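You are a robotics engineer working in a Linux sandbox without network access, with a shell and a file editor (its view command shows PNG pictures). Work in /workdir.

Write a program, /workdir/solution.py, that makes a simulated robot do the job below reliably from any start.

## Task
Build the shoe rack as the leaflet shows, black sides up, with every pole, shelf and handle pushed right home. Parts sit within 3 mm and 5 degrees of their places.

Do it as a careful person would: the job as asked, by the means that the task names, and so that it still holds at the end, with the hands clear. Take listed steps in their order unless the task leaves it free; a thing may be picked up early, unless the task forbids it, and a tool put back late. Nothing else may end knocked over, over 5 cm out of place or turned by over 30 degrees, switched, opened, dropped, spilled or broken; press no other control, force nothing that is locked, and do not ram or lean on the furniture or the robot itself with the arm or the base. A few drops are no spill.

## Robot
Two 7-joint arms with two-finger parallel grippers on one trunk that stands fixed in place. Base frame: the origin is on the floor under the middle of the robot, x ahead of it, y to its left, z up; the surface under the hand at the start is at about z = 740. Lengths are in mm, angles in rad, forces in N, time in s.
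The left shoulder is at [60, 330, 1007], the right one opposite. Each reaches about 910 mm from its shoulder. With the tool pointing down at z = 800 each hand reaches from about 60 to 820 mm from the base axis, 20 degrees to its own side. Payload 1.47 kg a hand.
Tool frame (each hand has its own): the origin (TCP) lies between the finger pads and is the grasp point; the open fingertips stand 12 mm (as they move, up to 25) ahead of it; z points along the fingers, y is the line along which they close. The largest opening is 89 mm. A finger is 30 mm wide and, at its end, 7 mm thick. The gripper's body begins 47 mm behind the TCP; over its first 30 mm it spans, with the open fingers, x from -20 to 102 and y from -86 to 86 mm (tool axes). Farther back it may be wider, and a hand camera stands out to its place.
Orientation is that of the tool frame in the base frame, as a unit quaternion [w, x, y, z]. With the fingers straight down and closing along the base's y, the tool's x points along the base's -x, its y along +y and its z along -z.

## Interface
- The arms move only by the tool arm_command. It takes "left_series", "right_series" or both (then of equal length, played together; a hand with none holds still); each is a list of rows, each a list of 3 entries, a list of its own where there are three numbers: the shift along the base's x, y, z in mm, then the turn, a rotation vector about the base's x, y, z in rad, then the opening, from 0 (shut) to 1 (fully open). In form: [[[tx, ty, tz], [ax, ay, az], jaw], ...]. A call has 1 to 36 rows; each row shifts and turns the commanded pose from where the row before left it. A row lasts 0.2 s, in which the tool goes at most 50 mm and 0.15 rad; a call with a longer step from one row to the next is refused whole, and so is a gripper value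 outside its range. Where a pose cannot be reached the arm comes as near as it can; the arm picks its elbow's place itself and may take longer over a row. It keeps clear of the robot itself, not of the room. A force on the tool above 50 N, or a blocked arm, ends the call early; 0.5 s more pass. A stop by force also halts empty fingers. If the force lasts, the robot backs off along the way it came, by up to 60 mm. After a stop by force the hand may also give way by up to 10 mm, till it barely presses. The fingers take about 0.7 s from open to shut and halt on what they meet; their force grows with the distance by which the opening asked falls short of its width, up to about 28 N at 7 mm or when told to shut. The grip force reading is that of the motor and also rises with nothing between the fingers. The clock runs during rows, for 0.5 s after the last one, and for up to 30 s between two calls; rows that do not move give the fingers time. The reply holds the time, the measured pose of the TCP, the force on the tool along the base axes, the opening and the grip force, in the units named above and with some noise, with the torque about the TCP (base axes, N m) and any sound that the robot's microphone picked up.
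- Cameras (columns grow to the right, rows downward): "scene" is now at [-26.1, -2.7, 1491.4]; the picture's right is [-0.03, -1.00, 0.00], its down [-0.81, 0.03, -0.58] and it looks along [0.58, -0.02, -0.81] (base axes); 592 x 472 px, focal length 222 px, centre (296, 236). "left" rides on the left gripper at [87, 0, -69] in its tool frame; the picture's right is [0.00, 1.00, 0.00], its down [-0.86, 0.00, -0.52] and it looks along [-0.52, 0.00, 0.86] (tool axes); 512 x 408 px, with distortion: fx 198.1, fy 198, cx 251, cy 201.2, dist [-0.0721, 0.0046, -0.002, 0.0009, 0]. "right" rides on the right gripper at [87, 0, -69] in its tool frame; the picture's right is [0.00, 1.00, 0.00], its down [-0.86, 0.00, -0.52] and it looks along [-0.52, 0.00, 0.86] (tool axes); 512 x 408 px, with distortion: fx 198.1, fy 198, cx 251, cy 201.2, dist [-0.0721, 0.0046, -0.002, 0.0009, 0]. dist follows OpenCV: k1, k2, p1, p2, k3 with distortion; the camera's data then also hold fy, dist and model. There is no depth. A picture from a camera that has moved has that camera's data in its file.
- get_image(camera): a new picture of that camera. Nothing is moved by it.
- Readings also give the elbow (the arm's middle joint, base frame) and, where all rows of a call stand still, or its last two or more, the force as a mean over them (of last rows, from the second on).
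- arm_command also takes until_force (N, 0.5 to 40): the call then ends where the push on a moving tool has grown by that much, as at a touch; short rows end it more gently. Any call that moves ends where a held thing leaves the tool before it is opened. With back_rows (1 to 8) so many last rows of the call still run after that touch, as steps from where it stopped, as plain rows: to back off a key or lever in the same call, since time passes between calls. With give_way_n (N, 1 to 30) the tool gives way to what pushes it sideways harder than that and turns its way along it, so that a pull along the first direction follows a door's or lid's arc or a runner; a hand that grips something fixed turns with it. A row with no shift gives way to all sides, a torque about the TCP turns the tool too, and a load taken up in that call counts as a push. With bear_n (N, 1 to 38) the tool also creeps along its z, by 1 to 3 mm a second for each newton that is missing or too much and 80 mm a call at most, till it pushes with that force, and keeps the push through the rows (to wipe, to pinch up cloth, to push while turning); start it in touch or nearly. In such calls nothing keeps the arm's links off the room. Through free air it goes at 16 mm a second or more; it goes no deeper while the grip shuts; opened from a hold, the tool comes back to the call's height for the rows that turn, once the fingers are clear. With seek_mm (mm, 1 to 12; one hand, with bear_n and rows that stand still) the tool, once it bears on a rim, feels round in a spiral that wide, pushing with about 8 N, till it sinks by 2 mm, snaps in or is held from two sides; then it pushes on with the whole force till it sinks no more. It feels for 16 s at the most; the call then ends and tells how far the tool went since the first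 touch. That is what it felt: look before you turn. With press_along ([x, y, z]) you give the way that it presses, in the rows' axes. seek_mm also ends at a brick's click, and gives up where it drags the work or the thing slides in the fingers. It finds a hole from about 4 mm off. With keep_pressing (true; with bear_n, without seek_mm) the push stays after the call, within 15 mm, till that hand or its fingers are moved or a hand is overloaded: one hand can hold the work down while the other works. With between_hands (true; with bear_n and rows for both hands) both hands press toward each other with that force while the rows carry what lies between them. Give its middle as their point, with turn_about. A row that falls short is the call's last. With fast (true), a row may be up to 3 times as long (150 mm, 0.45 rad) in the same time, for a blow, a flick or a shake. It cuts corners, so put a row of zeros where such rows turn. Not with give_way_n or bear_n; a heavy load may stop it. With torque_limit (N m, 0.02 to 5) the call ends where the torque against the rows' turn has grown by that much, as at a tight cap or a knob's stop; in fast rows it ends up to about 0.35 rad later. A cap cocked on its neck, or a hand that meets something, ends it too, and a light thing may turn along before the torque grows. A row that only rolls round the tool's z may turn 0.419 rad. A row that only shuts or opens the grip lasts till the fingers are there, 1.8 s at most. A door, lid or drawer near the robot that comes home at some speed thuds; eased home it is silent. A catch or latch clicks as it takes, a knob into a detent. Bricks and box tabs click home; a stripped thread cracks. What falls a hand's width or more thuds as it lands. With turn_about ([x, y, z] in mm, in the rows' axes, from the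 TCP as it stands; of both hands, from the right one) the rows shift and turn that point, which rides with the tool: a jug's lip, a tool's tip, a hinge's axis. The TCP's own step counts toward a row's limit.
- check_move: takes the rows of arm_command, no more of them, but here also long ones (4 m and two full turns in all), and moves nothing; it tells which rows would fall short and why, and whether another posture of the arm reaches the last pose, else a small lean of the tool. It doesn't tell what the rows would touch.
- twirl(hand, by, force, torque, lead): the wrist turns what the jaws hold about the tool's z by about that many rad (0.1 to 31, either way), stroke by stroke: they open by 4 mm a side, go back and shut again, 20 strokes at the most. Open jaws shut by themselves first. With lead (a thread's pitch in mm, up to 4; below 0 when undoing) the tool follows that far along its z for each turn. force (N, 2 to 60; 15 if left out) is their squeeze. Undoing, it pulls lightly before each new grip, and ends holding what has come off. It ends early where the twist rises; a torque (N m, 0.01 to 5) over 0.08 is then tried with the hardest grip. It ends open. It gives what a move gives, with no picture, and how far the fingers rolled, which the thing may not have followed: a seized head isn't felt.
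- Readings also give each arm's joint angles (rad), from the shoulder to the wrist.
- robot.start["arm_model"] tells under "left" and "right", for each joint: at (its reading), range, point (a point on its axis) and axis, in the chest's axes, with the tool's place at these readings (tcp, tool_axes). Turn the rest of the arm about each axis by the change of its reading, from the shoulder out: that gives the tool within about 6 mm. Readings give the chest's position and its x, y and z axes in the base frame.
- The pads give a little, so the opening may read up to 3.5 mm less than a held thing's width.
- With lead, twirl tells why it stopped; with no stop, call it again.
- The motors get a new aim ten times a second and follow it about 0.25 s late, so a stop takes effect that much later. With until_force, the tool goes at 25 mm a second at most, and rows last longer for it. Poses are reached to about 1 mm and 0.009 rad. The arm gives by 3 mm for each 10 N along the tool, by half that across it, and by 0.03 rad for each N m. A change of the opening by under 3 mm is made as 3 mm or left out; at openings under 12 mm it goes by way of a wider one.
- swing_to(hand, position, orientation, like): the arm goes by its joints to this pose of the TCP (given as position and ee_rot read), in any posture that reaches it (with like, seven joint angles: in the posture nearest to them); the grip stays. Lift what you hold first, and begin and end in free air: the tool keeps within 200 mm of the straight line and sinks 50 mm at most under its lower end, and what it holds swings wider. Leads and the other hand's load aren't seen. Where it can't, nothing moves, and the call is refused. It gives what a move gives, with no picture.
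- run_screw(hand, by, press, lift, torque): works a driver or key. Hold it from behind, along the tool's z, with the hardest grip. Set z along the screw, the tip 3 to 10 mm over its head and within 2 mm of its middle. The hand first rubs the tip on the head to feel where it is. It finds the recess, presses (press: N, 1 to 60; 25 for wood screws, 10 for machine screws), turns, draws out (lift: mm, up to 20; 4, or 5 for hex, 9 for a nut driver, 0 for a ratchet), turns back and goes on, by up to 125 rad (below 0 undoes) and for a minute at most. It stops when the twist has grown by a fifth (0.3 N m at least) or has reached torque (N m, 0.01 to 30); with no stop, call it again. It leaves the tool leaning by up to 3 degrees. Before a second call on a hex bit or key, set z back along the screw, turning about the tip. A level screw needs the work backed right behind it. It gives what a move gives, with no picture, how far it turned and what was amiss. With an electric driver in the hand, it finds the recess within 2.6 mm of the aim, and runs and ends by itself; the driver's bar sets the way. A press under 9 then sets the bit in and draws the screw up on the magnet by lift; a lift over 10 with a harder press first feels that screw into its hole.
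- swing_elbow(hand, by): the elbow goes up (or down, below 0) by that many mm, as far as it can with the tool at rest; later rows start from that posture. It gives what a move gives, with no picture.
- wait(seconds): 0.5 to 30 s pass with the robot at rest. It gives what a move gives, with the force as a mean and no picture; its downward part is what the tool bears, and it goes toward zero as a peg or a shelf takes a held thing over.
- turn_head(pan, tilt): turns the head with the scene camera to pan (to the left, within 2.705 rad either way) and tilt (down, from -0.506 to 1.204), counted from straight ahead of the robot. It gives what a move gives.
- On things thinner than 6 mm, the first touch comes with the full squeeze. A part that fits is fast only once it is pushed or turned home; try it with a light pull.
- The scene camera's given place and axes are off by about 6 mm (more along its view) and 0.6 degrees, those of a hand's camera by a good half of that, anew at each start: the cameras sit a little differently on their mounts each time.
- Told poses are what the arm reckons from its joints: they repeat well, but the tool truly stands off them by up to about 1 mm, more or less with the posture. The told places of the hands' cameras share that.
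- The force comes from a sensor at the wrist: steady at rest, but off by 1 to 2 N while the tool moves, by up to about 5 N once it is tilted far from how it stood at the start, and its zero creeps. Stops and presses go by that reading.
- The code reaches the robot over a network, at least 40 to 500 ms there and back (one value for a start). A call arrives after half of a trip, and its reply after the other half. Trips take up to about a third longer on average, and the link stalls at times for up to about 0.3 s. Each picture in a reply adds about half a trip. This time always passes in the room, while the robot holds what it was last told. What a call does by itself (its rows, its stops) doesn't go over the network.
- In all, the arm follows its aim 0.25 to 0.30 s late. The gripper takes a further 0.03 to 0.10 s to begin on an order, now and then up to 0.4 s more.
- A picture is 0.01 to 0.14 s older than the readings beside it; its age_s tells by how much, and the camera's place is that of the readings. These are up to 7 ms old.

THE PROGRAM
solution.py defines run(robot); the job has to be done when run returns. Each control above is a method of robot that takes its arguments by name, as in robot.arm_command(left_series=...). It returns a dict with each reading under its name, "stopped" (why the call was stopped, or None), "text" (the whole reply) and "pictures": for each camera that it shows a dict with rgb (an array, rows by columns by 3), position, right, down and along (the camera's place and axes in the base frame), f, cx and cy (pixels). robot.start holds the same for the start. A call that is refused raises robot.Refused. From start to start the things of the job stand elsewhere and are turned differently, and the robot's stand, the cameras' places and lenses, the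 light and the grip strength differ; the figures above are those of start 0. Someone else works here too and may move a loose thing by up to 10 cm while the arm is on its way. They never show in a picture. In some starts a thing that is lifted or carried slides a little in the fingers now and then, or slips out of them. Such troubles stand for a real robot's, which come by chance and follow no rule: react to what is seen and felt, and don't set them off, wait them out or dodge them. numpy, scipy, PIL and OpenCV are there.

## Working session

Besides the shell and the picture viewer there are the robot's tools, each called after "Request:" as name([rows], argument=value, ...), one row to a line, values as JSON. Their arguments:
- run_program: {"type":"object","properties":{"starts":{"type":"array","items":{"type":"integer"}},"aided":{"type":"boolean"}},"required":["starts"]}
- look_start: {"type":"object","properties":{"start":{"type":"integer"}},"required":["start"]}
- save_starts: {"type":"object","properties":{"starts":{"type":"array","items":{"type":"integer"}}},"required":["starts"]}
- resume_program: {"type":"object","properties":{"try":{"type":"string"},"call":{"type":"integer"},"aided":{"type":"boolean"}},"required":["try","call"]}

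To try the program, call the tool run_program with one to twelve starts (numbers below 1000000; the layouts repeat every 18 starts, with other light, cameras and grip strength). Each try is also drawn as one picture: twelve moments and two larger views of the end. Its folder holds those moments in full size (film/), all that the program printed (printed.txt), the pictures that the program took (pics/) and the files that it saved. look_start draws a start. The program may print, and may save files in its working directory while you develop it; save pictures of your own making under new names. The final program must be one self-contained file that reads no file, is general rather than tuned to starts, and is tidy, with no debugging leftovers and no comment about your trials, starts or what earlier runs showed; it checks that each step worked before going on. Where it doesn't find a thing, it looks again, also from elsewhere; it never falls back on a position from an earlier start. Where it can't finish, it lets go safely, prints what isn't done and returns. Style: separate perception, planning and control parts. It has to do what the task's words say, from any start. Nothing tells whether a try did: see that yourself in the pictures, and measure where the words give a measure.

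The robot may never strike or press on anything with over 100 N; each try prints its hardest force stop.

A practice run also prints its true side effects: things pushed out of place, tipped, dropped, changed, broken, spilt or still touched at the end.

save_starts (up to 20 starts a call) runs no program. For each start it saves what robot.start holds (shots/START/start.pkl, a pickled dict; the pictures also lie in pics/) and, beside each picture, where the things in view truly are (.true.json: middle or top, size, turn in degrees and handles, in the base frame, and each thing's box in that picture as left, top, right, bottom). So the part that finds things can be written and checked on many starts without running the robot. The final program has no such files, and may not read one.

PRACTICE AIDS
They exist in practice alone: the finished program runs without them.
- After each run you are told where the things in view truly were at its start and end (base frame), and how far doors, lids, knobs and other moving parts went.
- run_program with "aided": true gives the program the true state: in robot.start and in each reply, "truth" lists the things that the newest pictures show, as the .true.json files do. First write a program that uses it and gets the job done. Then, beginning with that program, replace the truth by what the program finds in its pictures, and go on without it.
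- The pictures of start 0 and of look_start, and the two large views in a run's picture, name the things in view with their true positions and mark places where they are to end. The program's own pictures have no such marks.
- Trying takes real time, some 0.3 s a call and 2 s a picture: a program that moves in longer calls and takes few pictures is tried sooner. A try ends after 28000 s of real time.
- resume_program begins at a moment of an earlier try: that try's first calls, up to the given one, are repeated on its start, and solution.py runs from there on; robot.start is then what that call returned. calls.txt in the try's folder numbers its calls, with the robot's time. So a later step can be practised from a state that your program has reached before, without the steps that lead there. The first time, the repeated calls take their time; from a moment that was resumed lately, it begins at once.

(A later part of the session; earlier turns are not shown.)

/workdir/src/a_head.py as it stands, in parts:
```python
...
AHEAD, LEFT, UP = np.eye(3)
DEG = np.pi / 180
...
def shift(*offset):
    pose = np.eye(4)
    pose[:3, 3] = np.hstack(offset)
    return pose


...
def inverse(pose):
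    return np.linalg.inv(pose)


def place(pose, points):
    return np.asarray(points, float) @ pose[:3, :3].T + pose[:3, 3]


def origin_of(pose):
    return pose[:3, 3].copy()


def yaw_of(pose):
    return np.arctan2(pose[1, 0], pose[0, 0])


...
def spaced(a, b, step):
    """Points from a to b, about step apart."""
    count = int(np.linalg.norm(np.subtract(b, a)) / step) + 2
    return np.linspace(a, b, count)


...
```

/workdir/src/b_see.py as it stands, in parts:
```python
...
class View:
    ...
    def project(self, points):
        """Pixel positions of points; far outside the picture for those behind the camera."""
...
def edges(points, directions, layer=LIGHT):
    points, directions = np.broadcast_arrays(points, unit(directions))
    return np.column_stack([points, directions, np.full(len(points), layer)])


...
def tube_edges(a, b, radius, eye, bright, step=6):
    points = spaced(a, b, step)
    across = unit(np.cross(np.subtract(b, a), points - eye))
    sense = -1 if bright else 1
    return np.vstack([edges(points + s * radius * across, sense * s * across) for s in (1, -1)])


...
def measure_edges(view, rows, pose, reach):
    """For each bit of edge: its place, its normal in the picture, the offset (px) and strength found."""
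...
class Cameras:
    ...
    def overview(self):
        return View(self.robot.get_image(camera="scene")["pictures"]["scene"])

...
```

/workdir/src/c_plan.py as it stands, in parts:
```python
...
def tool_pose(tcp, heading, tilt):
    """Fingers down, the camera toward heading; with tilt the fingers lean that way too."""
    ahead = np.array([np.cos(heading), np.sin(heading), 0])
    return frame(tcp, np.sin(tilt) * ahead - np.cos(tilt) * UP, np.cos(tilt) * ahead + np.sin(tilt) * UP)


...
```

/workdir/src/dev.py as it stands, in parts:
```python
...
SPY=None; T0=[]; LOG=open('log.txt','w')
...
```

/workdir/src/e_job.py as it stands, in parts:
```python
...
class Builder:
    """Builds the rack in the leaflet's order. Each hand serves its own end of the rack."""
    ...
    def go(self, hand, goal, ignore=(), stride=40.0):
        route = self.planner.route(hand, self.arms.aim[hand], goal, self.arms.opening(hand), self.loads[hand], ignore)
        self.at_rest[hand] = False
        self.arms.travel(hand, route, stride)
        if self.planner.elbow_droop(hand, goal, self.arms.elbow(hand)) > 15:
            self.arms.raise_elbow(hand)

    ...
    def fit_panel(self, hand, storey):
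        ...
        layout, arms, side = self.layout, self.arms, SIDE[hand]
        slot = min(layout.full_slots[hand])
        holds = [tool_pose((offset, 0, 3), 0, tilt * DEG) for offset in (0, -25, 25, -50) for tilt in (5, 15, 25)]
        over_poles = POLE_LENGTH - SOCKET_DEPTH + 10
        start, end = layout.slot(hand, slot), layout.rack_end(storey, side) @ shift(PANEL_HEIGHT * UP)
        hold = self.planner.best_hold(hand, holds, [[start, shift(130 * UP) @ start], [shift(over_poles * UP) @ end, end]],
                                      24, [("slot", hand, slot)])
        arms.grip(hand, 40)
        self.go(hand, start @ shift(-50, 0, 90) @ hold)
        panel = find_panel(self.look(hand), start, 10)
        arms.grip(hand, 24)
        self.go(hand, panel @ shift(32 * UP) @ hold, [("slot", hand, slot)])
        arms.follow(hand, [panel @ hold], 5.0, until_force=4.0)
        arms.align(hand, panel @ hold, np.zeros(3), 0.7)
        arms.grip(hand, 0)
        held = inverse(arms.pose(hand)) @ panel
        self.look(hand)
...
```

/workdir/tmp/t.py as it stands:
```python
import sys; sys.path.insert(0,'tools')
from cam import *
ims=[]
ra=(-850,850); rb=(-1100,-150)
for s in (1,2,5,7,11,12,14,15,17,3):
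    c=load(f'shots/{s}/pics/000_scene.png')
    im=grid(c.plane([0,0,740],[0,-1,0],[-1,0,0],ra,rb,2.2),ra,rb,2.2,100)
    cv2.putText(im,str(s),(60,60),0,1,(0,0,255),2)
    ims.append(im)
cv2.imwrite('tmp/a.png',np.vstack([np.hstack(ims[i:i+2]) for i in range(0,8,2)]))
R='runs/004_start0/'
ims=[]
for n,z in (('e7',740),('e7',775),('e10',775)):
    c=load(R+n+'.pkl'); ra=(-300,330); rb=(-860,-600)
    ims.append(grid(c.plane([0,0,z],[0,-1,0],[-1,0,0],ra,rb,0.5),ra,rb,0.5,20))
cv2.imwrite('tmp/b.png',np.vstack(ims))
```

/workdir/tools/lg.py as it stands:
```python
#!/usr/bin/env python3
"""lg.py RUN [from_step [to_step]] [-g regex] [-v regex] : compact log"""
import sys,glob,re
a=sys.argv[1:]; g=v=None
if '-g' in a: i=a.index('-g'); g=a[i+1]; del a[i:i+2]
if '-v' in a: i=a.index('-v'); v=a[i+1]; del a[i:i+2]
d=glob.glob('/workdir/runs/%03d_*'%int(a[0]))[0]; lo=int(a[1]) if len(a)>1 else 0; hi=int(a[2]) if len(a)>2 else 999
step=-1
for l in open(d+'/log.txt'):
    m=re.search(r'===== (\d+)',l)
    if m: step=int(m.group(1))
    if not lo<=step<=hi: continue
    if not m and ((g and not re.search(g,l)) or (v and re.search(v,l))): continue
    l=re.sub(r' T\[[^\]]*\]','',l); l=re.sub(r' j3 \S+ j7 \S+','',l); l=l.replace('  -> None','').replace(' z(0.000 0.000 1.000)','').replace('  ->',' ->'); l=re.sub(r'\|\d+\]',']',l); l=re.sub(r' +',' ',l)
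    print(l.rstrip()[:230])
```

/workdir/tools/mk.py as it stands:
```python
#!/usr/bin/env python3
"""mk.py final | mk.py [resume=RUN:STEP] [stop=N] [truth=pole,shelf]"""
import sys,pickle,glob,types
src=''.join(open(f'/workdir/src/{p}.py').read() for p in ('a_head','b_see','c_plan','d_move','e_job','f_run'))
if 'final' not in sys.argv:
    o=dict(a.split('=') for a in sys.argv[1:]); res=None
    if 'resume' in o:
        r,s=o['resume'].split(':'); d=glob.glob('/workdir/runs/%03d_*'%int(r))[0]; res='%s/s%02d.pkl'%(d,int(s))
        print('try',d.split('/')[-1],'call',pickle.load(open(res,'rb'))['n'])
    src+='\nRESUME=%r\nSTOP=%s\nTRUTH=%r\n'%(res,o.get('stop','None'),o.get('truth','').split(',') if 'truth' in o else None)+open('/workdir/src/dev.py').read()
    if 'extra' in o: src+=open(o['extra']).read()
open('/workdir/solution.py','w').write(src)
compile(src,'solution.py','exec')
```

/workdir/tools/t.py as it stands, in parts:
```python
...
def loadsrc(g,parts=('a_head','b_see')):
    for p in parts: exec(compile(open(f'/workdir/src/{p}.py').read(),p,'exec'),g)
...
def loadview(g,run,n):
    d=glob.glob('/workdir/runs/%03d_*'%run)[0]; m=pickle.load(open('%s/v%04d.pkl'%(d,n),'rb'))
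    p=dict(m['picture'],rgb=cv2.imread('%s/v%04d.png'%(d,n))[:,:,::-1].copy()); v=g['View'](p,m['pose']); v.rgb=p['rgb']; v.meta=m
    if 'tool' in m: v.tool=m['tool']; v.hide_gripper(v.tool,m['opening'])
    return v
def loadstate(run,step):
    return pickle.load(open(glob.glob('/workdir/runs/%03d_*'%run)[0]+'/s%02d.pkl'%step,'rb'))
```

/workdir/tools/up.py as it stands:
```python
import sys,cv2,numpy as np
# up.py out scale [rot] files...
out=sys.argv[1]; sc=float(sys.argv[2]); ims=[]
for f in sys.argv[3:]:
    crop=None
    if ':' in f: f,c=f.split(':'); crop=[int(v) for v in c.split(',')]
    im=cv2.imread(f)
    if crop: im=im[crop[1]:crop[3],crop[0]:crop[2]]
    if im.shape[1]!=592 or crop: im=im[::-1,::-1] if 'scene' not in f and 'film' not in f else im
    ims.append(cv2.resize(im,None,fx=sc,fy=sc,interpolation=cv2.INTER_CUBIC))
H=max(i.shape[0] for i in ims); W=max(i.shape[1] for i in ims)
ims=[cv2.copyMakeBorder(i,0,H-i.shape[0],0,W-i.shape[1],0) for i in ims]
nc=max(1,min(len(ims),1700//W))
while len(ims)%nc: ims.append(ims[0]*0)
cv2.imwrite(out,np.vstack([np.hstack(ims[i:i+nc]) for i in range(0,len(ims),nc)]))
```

View /workdir/tmp/o.png

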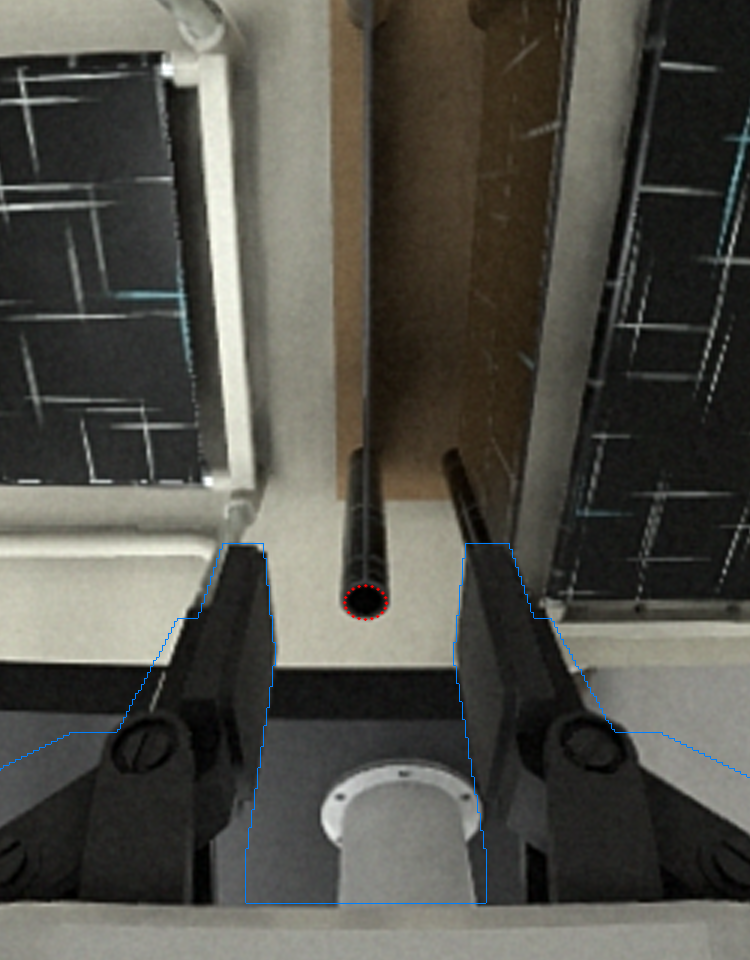

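```bash
cd /workdir && cat > tmp/x.py <<'E'
def exp(self,hand,storey):
    for i in range(8):
        self.cameras.overview()
        SPY.wait(seconds=30)
Builder.fit_panel=exp
T0.append(dict(name='',centre=[0,0,0]))
E
python3 tools/mk.py resume=14:7 stop=8 truth=pole,shelf extra=tmp/x.py
```

```text
try 014_start0 call 227
```

Request:
resume_program(try="014_start0", call=227, aided=true)

```text
start 0: the program ran to its end; ended at 547 s after 16 calls; force stops 0; side effects: none; picture: runs/015_start0/film.png
truly, at the start (base frame, mm): cloth shelf middle [461.0, -37.0, 763.0], turned -90.0 degrees; cloth shelf middle [470.0, 460.0, 763.0], turned 1.0 degrees; cloth shelf middle [473.0, -503.0, 763.0], turned -1.0 degrees; steel pole middle [667.0, 102.0, 825.0], turned -86.0 degrees; steel pole middle [674.0, 52.0, 825.0], turned -86.0 degrees; steel pole middle [675.0, 5.0, 825.0], turned -86.0 degrees; steel pole middle [679.0, -46.0, 825.0], turned -86.0 degrees; sleeved panel middle [525.0, 258.0, 812.0], turned -88.0 degrees; sleeved panel middle [470.0, -299.0, 812.0], turned -90.0 degrees; steel pole middle [683.0, -96.0, 825.0], turned -86.0 degrees; steel pole middle [689.0, -144.0, 825.0], turned -86.0 degrees; steel pole middle [694.0, -197.0, 825.0], turned -86.0 degrees; steel pole middle [698.0, -245.0, 825.0], turned -86.0 degrees; sleeved panel middle [524.0, 308.0, 812.0], turned -88.0 degrees; sleeved panel middle [470.0, -349.0, 812.0], turned -90.0 degrees; rack handle middle [279.0, 130.0, 748.0], turned -1.0 degrees
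truly, at the end (base frame, mm): cloth shelf middle [459.0, -35.0, 763.0], turned -90.0 degrees; cloth shelf middle [470.0, 460.0, 763.0], turned 1.0 degrees; cloth shelf middle [473.0, -503.0, 763.0], turned -1.0 degrees; steel pole middle [667.0, 102.0, 825.0], turned -86.0 degrees; steel pole middle [674.0, 52.0, 825.0], turned -86.0 degrees; steel pole middle [561.0, 166.0, 850.0], turned -26.0 degrees; steel pole middle [358.0, 168.0, 850.0], turned -53.0 degrees; sleeved panel middle [525.0, 258.0, 812.0], turned -88.0 degrees; sleeved panel middle [470.0, -299.0, 812.0], turned -90.0 degrees; steel pole middle [355.0, -237.0, 849.0], turned -139.0 degrees; steel pole middle [559.0, -239.0, 849.0], turned -141.0 degrees; steel pole middle [694.0, -197.0, 825.0], turned -86.0 degrees; steel pole middle [698.0, -245.0, 825.0], turned -86.0 degrees; sleeved panel middle [524.0, 308.0, 812.0], turned -88.0 degrees; sleeved panel middle [470.0, -349.0, 812.0], turned -90.0 degrees; rack handle middle [279.0, 130.0, 748.0], turned -1.0 degrees
calls 243 clock 547.3 cpu 0
```

```bash
cd /workdir && python3 tools/lg.py 15 -g truth | sed 's/po\[6[^ ]* [^ ]* [^ ]*//g; s/sh\[47[^ ]* [^ ]* [^ ]*//g'
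```

```text
[227] ===== 7 right panel on shelf 1
[228] truth sh[459, -35, 763]|-90.0,0     po[561, 166, 850]|-26.0,0 po[358, 168, 850]|-53.0,0 po[355, -237, 849]|-139.0,0 po[559, -23
[230] truth sh[459, -35, 763]|-90.0,0     po[561, 166, 850]|-26.0,0 po[358, 168, 850]|-53.0,0 po[355, -237, 849]|-139.0,0 po[559, -23
[232] truth sh[459, -35, 763]|-90.0,0     po[561, 166, 850]|-26.0,0 po[358, 168, 850]|-53.0,0 po[355, -237, 849]|-139.0,0 po[559, -23
[234] truth sh[459, -35, 763]|-90.0,0     po[561, 166, 850]|-26.0,0 po[358, 168, 850]|-53.0,0 po[355, -237, 849]|-139.0,0 po[559, -23
[236] truth sh[459, -35, 763]|-90.0,0     po[561, 166, 850]|-26.0,0 po[358, 168, 850]|-53.0,0 po[355, -237, 849]|-139.0,0 po[559, -23
[238] truth sh[459, -35, 763]|-90.0,0     po[561, 166, 850]|-26.0,0 po[358, 168, 850]|-53.0,0 po[355, -237, 849]|-139.0,0 po[559, -23
[240] truth sh[459, -35, 763]|-90.0,0     po[561, 166, 850]|-26.0,0 po[358, 168, 850]|-53.0,0 po[355, -237, 849]|-139.0,0 po[559, -23
[242] truth sh[459, -35, 763]|-90.0,0     po[561, 166, 850]|-26.0,0 po[358, 168, 850]|-53.0,0 po[355, -237, 849]|-139.0,0 po[559, -23
```

```bash
cd /workdir && python3 - <<'E'
s=open('src/e_job.py').read()
s=s.replace("self.go(hand, start @ shift(-50, 0, 90) @ hold)","self.go(hand, start @ tool_pose((-20, 0, 90), 0, 15 * DEG))")
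open('src/e_job.py','w').write(s)
E
python3 tools/mk.py resume=14:7 truth=panel
```

```text
try 014_start0 call 227
```

Request:
resume_program(try="014_start0", call=227, aided=true)

```text
start 0: the program ran to its end; ended at 367 s after 49 calls; force stops 0; side effects: none; picture: runs/016_start0/film.png
truly, at the start (base frame, mm): cloth shelf middle [461.0, -37.0, 763.0], turned -90.0 degrees; cloth shelf middle [470.0, 460.0, 763.0], turned 1.0 degrees; cloth shelf middle [473.0, -503.0, 763.0], turned -1.0 degrees; steel pole middle [667.0, 102.0, 825.0], turned -86.0 degrees; steel pole middle [674.0, 52.0, 825.0], turned -86.0 degrees; steel pole middle [675.0, 5.0, 825.0], turned -86.0 degrees; steel pole middle [679.0, -46.0, 825.0], turned -86.0 degrees; sleeved panel middle [525.0, 258.0, 812.0], turned -88.0 degrees; sleeved panel middle [470.0, -299.0, 812.0], turned -90.0 degrees; steel pole middle [683.0, -96.0, 825.0], turned -86.0 degrees; steel pole middle [689.0, -144.0, 825.0], turned -86.0 degrees; steel pole middle [694.0, -197.0, 825.0], turned -86.0 degrees; steel pole middle [698.0, -245.0, 825.0], turned -86.0 degrees; sleeved panel middle [524.0, 308.0, 812.0], turned -88.0 degrees; sleeved panel middle [470.0, -349.0, 812.0], turned -90.0 degrees; rack handle middle [279.0, 130.0, 748.0], turned -1.0 degrees
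truly, at the end (base frame, mm): cloth shelf middle [459.0, -36.0, 763.0], turned -90.0 degrees; cloth shelf middle [470.0, 460.0, 763.0], turned 1.0 degrees; cloth shelf middle [473.0, -503.0, 763.0], turned -1.0 degrees; steel pole middle [667.0, 102.0, 825.0], turned -86.0 degrees; steel pole middle [674.0, 52.0, 825.0], turned -86.0 degrees; steel pole middle [561.0, 166.0, 850.0], turned -26.0 degrees; steel pole middle [358.0, 167.0, 850.0], turned -53.0 degrees; sleeved panel middle [461.0, 166.0, 846.0], turned -90.0 degrees; sleeved panel middle [458.0, -239.0, 846.0], turned -90.0 degrees; steel pole middle [357.0, -238.0, 849.0], turned -139.0 degrees; steel pole middle [560.0, -239.0, 849.0], turned -141.0 degrees; steel pole middle [694.0, -197.0, 825.0], turned -86.0 degrees; steel pole middle [698.0, -245.0, 825.0], turned -86.0 degrees; sleeved panel middle [524.0, 308.0, 812.0], turned -88.0 degrees; sleeved panel middle [470.0, -349.0, 812.0], turned -90.0 degrees; rack handle middle [279.0, 130.0, 748.0], turned -1.0 degrees
calls 276 clock 366.8 cpu 1
```

```bash
cd /workdir && python3 tools/lg.py 16 | sed 's/pa\[52[45], [23][05]8, 812\]|-88.0,0//g; s/pa\[470, -[23][49]9, 812\]|-90.0,0//g'
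```

```text
[227] ===== 7 right panel on shelf 1
[228] grip -> 40.200 right at <557.6 -239.4 972.7 y9.99 z(0.081 0.015 -0.997)> F[ 0.4 0.2 -0.2] o40.2 sw0
[228] route [(557, -240, 1013), (449, -298, 1013), (449, -298, 962)] gap 28 stretch 476
[229] travel right at <450.3 -298.7 962.0 y0.47 z(0.252 0.001 -0.968)> F[ 0.1 0.2 -0.1] o40.2 sw-2
[230] view 230 right
[230] truth
[230] find_panel -> <469.9 -298.5 872.0 y0.22>
[231] grip -> 24.200 right at <450.2 -298.7 962.0 y0.47 z(0.252 0.001 -0.968)> F[ 0.2 0.2 -0.2] o24.2 sw-2
[231] route [(470, -299, 907)] gap 24 stretch 344
[232] travel right at <471.0 -298.3 906.5 y0.24 z(0.082 -0.004 -0.997)> F[0.3 0.4 0. ] o24.2 sw-1
[235] align right at <469.6 -298.5 875.1 y0.24 z(0.084 -0.004 -0.996)> F[ 0.3 0.3 -0.2] o24.2 sw-0
[236] grip -> 1.600 right at <469.6 -298.5 875.1 y0.24 z(0.084 -0.004 -0.996)> F[ 0.3 0.4 -0.2] o1.6 sw-0
[237] view 237 right
[237] truth
[239] view 239 right
[239] truth pa[470, -299, 941]|-90.0,0
[239] route [(457, -284, 1061)] gap 32 stretch 422
[240] travel right at <457.4 -283.4 1059.7 y-0.33 z(0.080 -0.006 -0.997)> F[ 0.5 0. -0.5] o1.6 sw-2
[241] view 241 right
[241] truth pa[458, -284, 997]|-90.0,0
[242] travel right at <458.3 -238.8 1059.8 y-0.33 z(0.082 -0.006 -0.997)> F[ 0.2 0.2 -0.6] o1.6 sw-4
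[246] align right at <457.2 -239.1 1060.1 y-0.34 z(0.082 -0.004 -0.997)> F[ 0.1 -0.1 -0.5] o1.6 sw-4
[247] view 247 right
[247] truth pa[458, -239, 997]|-90.0,0
[248] touch -> True right at <457.6 -238.7 908.7 y0.25 z(0.088 -0.006 -0.996)> F[0.4 0.1 0.4] o1.6 sw-2
[249] view 249 right
[249] truth pa[458, -239, 846]|-90.0,0
[250] grip -> 24.200 right at <457.6 -238.7 908.7 y0.25 z(0.088 -0.006 -0.996)> F[ 0.1 0.1 -0.1] o24.2 sw-2
[252] view 252 right
[252] truth pa[458, -239, 846]|-90.0,0
[252] ===== 8 left panel on shelf 1
[252] route [(300, -476, 1180)] gap 49 stretch 467
[253] travel right at <300.1 -475.6 1180.3 y-31.47 z(-0.000 0.006 -1.000)> F[ 0.5 0.1 -0.2] o24.2 sw14
[254] grip -> 40.200 left at <299.5 403.8 1179.8 y17.25 z(-0.002 -0.002 -1.000)> F[-0.4 0. 0.5] o40.2 sw15
[254] route [(505, 258, 962)] gap 68 stretch 455
[255] travel left at <504.1 257.9 962.6 y1.98 z(0.250 0.006 -0.968)> F[-0.2 -0.4 0.6] o40.2 sw-0
[256] view 256 left
[256] truth pa[458, -239, 846]|-90.0,0
[256] find_panel -> <524.8 259.1 872.0 y1.84>
[257] grip -> 24.200 left at <503.6 258.1 962.0 y1.98 z(0.260 0.006 -0.966)> F[-0.3 -0.1 0.5] o24.2 sw-0
[257] route [(525, 259, 907)] gap 25 stretch 398
[258] travel left at <524.2 259.1 906.5 y1.95 z(0.084 0.001 -0.996)> F[-0.3 -0.1 0.2] o24.2 sw0
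[259] align left at <524.4 259.3 874.7 y1.84 z(0.086 0.001 -0.996)> F[-0.4 -0.1 0.6] o24.2 sw0
[260] grip -> 1.600 left at <524.5 259.3 874.7 y1.95 z(0.084 0.001 -0.996)> F[-0.3 -0.2 0.3] o1.6 sw0
[261] view 261 left
[261] truth pa[458, -239, 846]|-90.0,0
[263] view 263 left
[263] truth pa[525, 258, 942]|-88.0,0 pa[458, -239, 846]|-90.0,0
[263] route [(460, 213, 1060)] gap 33 stretch 442
[264] travel left at <458.5 212.6 1059.7 y0.00 z(0.082 -0.000 -0.997)> F[-0.7 0.3 0.4] o1.6 sw-2
[265] view 265 left
[265] truth pa[459, 212, 997]|-90.0,0 pa[458, -239, 846]|-90.0,0
[266] travel left at <458.2 166.9 1059.6 y-0.11 z(0.082 -0.000 -0.997)> F[-0.5 0.3 0.4] o1.6 sw-3
[270] align left at <459.3 167.2 1060.0 y0.00 z(0.082 -0.000 -0.997)> F[-0.2 0.4 0.1] o1.6 sw-3
[271] view 271 left
[271] truth pa[460, 167, 998]|-90.0,0 pa[458, -239, 846]|-90.0,0
[272] touch -> True left at <460.2 166.5 908.6 y0.00 z(0.084 -0.000 -0.996)> F[-0.4 0.2 1. ] o1.6 sw-1
[273] view 273 left
[273] truth pa[461, 166, 846]|-90.0,0 pa[458, -239, 846]|-90.0,0
[274] grip -> 24.200 left at <459.1 166.8 908.6 y0.00 z(0.084 -0.000 -0.996)> F[-0.5 -0.1 0.4] o24.2 sw-1
[276] view 276 left
[276] truth pa[461, 166, 846]|-90.0,0 pa[458, -239, 846]|-90.0,0
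```

```bash
cd /workdir && python3 tools/up.py tmp/o.png 1.6 runs/016_start0/v0{241,247,252,265}.png
```

```text
(no output)
```

View /workdir/tmp/o.png

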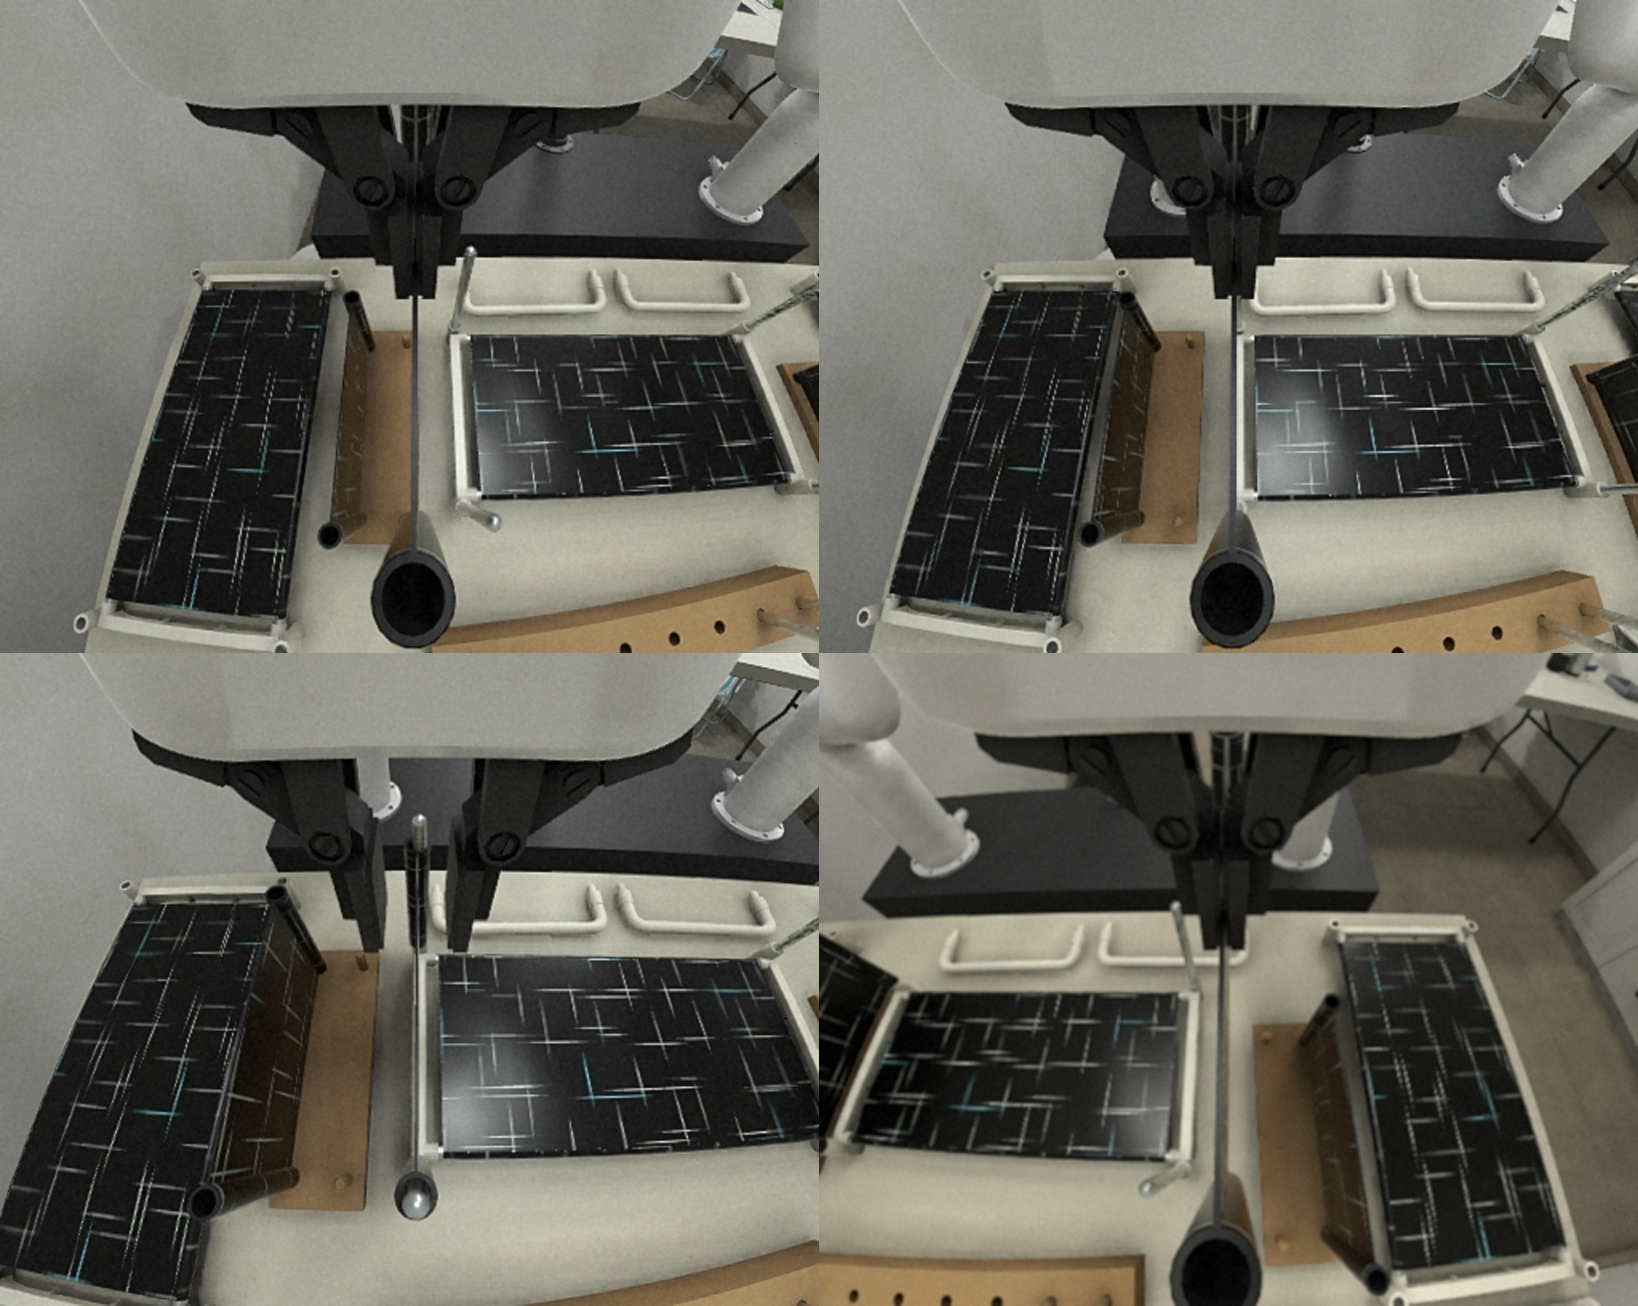

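```bash
cd /workdir && cat > tmp/a.py <<'E'
import sys; sys.path.insert(0,'tools')
from t import *
loadsrc(globals())
np.set_printoptions(precision=2,suppress=True,linewidth=200)
# measure each edge's offset from the socket-based pose
st=loadstate(14,3); rack=st['layout']['rack']; mounts=st['cameras']['mount']
print(origin_of(rack),yaw_of(rack)/DEG)
E_={}
for s in (1,-1):
    E_['cloth%+d'%s]=lambda eye,s=s: edges(spaced((-80,s*183.5,29),(80,s*183.5,29),8),s*LEFT)
    E_['barin%+d'%s]=lambda eye,s=s: edges(spaced((-80,s*197,30),(80,s*197,30),8),s*LEFT)
    E_['barout%+d'%s]=lambda eye,s=s: edges(spaced((-80,s*209,30),(80,s*209,30),8),-s*LEFT)
    def rod(eye,s=s):
        r=tube_edges((s*91,-172,23),(s*91,172,23),6,eye,bright=False,step=20); return r[r[:,3]*s>0]
    E_['rod%+d'%s]=rod
print(list(E_))
for n in (7,9,12,14,16,20,24,28,30,32,34,36,41,43):
    try: v=loadview(globals(),14,n)
    except Exception as e: continue
    v.pose=v.tool@mounts[v.meta['name']]
    out=[]
    for k,o in E_.items():
        rows=o(place(inverse(rack),v.eye)); p,ac,f,sg=measure_edges(v,rows,rack,2.5)
        if len(f)<5: out.append('     -     '); continue
        nrm=rows[0,3:6]@rack[:3,:3].T; sc=np.sum((v.project(p+nrm)-v.project(p))*ac,axis=1)
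        out.append('%5.1f(%.2f)'%(np.median(f/sc),np.median(sg)))
    print('%2d'%n,np.round(place(inverse(rack),v.eye)),' '.join(out))
E
python3 tmp/a.py
```

```text
[460.92 -36.22 740.  ] -0.48876965351518353
['cloth+1', 'barin+1', 'barout+1', 'rod+1', 'cloth-1', 'barin-1', 'barout-1', 'rod-1']
 7 [ 19.  76. 372.]  -0.5(0.09)   0.1(0.22)  -0.3(0.09)   0.6(0.26)   1.2(0.11)   2.2(0.24)  -3.0(0.18)  -1.1(0.26)
 9 [ 36. 258. 301.]  -2.7(0.02)  -0.9(0.26)   0.1(0.15)   0.3(0.26)  -0.7(0.15)   0.5(0.28)  -2.8(0.27)      -     
20 [154.  35. 363.]      -           -           -       -1.7(0.12)  -0.4(0.10)   2.2(0.22)  -2.7(0.16)   0.9(0.23)
24 [ 31. 328. 345.]  -3.5(0.04)  -1.8(0.35)   1.0(0.22)   1.4(0.26)      -           -           -       -1.6(0.24)
28 [ 10. -68. 377.]   1.0(0.12)   1.8(0.33)  -1.7(0.15)   0.0(0.36)  -0.3(0.16)   0.2(0.29)  -0.4(0.23)   0.4(0.30)
30 [  31. -274.  307.]      -           -           -        0.3(0.34)  -3.2(0.04)  -0.9(0.43)   1.1(0.30)   0.8(0.29)
32 [-14. -66. 307.]      -           -           -        1.1(0.34)  -0.5(0.12)   0.8(0.19)  -1.3(0.21)   0.0(0.35)
34 [ -42. -219.  310.]   3.3(0.09)   4.2(0.29)  -4.8(0.18)   0.9(0.34)  -2.1(0.03)  -0.4(0.30)   0.6(0.33)   0.1(0.33)
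36 [  94. -197.  280.]  -3.4(0.04)      -           -       -0.8(0.24)  -1.5(0.14)  -0.1(0.31)   0.2(0.31)   1.4(0.30)
41 [123. -12. 369.]   0.2(0.06)   1.2(0.34)  -1.1(0.14)  -0.9(0.22)   0.4(0.12)   2.4(0.27)  -2.3(0.22)      -     
43 [ -17. -285.  351.]      -           -           -        0.7(0.38)  -2.7(0.05)  -1.2(0.52)   1.4(0.40)  -0.2(0.36)
```

```bash
cd /workdir && grep -v "^#" runs/008_start0/solution.py | tail -32; cat runs/008_start0/printed.txt | cut -c1-200 | head -40; python3 tools/up.py tmp/o.png 2.4 runs/003_start0/sh0.png:100,100,420,330 runs/003_start0/sh1.png:100,100,420,330 runs/008_start0/c0.png:100,100,420,330 runs/008_start0/c1.png:100,100,420,330
```

```text
    for t in r['truth']:
        if t['name'] in names and f(t): print('   ',t['name'],t['centre'],t['yaw'],t['tilt'],t['foot_top_z'])
def run(robot):
    x=X(robot)
    x.go('right',[300,-500,1100],DOWN)
    near=lambda t:t['centre'][0]<640 and t['centre'][0]>300 and abs(t['centre'][1])<300
    for k,(px,py,sx,sy,gz) in enumerate([(667,102,562.5,166.5,890),(674,52,359.5,166.5+2.5,868)]):
        x.go('left',[px,py,1050],DOWN,jaw=0.4)
        x.go('left',[px,py,940],DOWN)
        x.go('left',[px,py,gz],DOWN,step=10)
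        x.grip('left',0); x.pic('left',f'c{k}')
        x.go('left',[px,py,1000],DOWN,step=20)
        x.go('left',[sx,sy,1000],DOWN)
        x.go('left',[sx,sy,gz+46],DOWN); x.pic('left',f'e{k}')
        tr(x,('steel pole','cloth shelf'),'left',near)
        x.go('left',[sx,sy,gz+20],DOWN,step=3,until_force=4)
        tr(x,('steel pole','cloth shelf'),'left',near)
        for n in (10,19,19,25,30,35):
            x.bear('left',n,rows=5)
            tr(x,('steel pole',),'left',near)
        x.pic('left',f'f{k}')
        x.grip('left',0.4)
        x.go('left',[sx,sy,1000],DOWN); x.pic('left',f'g{k}')
        tr(x,('steel pole','cloth shelf'),'left',near)
        x.grip('left',0)
        x.go('left',[sx,sy,962],DOWN)
        x.go('left',[sx,sy,940],DOWN,step=3,until_force=4); x.pic('left',f'h{k}')
        for n in (20,36):
            x.bear('left',n,rows=5)
            tr(x,('steel pole',),'left',near)
        x.go('left',[sx,sy,1000],DOWN)
        tr(x,('steel pole','cloth shelf'),'left',near)
right to [ 300 -500 1100] at [ 300.5 -499.9 1099.5] rerr 0.0 F [0.0, 0.1, 0.1] T [-0.01, 0.01, 0.0] open 88.9 0.0 t 3.0
left to [ 667  102 1050] at [ 667.1  102.4 1050. ] rerr 0.003 F [-0.2, -0.1, -0.4] T [0.03, -0.03, 0.0] open 35.5 0.1 t 5.2
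left to [667 102 940] at [667.9 102.3 941. ] rerr 0.005 F [-0.3, 0.2, 0.2] T [-0.04, -0.04, 0.0] open 35.5 0.1 t 7.2
left to [667 102 890] at [667.8 102.8 890.3] rerr 0.003 F [-0.3, 0.2, 0.2] T [-0.03, -0.03, 0.01] open 35.5 0.0 t 8.8
left grip 10.1 27.7 F [-0.1, 1.3, 0.5]
left to [ 667  102 1000] at [667.4 102.7 999.5] rerr 0.003 F [-0.2, 0.3, -0.2] T [-0.04, -0.02, -0.01] open 10.1 27.6 t 12.4
left to [ 562.5  166.5 1000. ] at [562.9 166.3 999.7] rerr 0.003 F [0.0, 0.2, -0.2] T [-0.03, 0.01, 0.0] open 10.1 27.8 t 13.8
left to [562.5 166.5 936. ] at [563.6 166.4 936.4] rerr 0.003 F [-0.2, 0.1, 0.1] T [-0.02, -0.02, 0.0] open 10.1 28.6 t 14.9
    cloth shelf [461.0, -37.0, 763.0] -90.0 0 [740.0, 786.0]
    steel pole [563.0, 166.0, 871.0] -86.0 1 [792.0, 950.0]
  >> stopped in row 7 (left hand): the force on the tool changed by as much as was asked; the commanded pose now lies on the row's line, as far along as the tool got
left to [562.5 166.5 910. ] at [563.8 166.2 923.3] rerr 0.005 F [0.1, 0.3, 0.2] T [-0.03, -0.05, 0.0] open 10.1 28.3 t 17.2
    cloth shelf [461.0, -36.0, 763.0] -91.0 0 [740.0, 786.0]
    steel pole [563.0, 165.0, 858.0] -86.0 1 [779.0, 937.0]
left bear 10 at [564.9 166.4 923.1] rerr [-0.004 -0.008  0.002] F [-0.5, 0.5, 9.3] T [-0.02, 0.06, 0.0] open 10.1 t 18.9
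    steel pole [564.0, 165.0, 857.0] -86.0 0 [778.0, 936.0]
left bear 19 at [567.5 165.7 921.8] rerr [-0.002 -0.014  0.004] F [-0.6, 1.2, 17.9] T [0.17, 0.12, -0.01] open 10.1 t 20.6
    steel pole [566.0, 165.0, 856.0] -86.0 1 [777.0, 936.0]
left bear 19 at [567.4 165.9 918.7] rerr [-0.004 -0.016  0.002] F [-0.5, 1.0, 17.3] T [0.1, 0.04, 0.0] open 10.1 t 22.3
    steel pole [566.0, 165.0, 853.0] -86.0 1 [774.0, 932.0]
left bear 25 at [568.7 165.8 914.4] rerr [-0.004 -0.02   0.002] F [-0.3, 1.5, 22.1] T [0.16, 0.02, 0.0] open 10.1 t 24.0
    steel pole [567.0, 165.0, 850.0] -86.0 2 [771.0, 929.0]
left bear 30 at [569.3 166.  906. ] rerr [-0.004 -0.024  0.002] F [-0.1, 1.9, 23.3] T [0.19, 0.02, 0.0] open 10.1 t 25.7
    steel pole [567.0, 165.0, 849.0] -86.0 2 [770.0, 928.0]
left bear 35 at [569.1 165.7 889.8] rerr [-0.002 -0.02   0.002] F [-0.6, 2.5, 23.5] T [0.15, 0.01, 0.0] open 10.1 t 27.4
    steel pole [567.0, 165.0, 848.0] -86.0 1 [769.0, 928.0]
left grip 35.5 0.0 F [0.2, 0.2, 0.1]
SHORT [555.6 167.3 981.8] [562.5, 166.5, 1000]
left to [ 562.5  166.5 1000. ] at [562.2 166.5 999.7] rerr 0.006 F [-0.2, 0.1, 0.0] T [-0.01, -0.02, -0.01] open 35.5 0.1 t 32.7
    cloth shelf [462.0, -36.0, 763.0] -91.0 0 [740.0, 786.0]
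    steel pole [565.0, 165.0, 848.0] -86.0 0 [769.0, 927.0]
left grip 0.0 22.0 F [-0.2, 0.3, 0.1]
left to [562.5 166.5 962. ] at [563.6 166.3 963.4] rerr 0.006 F [-0.3, 0.4, 0.8] T [-0.06, -0.04, 0.0] open 0.0 22.5 t 35.4
  >> stopped in row 7 (left hand): the force on the tool changed by as much as was asked; the commanded pose now lies on the row's line, as far along as the tool got
left to [562.5 166.5 940. ] at [563.5 166.3 951.4] rerr 0.006 F [-0.7, 0.3, 1.3] T [-0.04, -0.07, 0.0] open 0.0 22.9 t 37.3
left bear 20 at [567.  165.4 950.9] rerr [-0.008 -0.016  0.002] F [-1.1, 0.8, 19.8] T [-0.1, -0.08, 0.0] open 0.0 t 39.0
    steel pole [568.0, 164.0, 848.0] -86.0 2 [769.0, 928.0]
left bear 36 at [570.9 164.1 950.5] rerr [-0.016 -0.036  0.002] F [-0.7, 0.5, 35.5] T [-0.11, -0.15, -0.01] open 0.0 t 40.7
    steel pole [570.0, 164.0, 848.0] -86.0 4 [769.0, 928.0]
SHORT [554.1 169.3 971.5] [562.5, 166.5, 1000]
```

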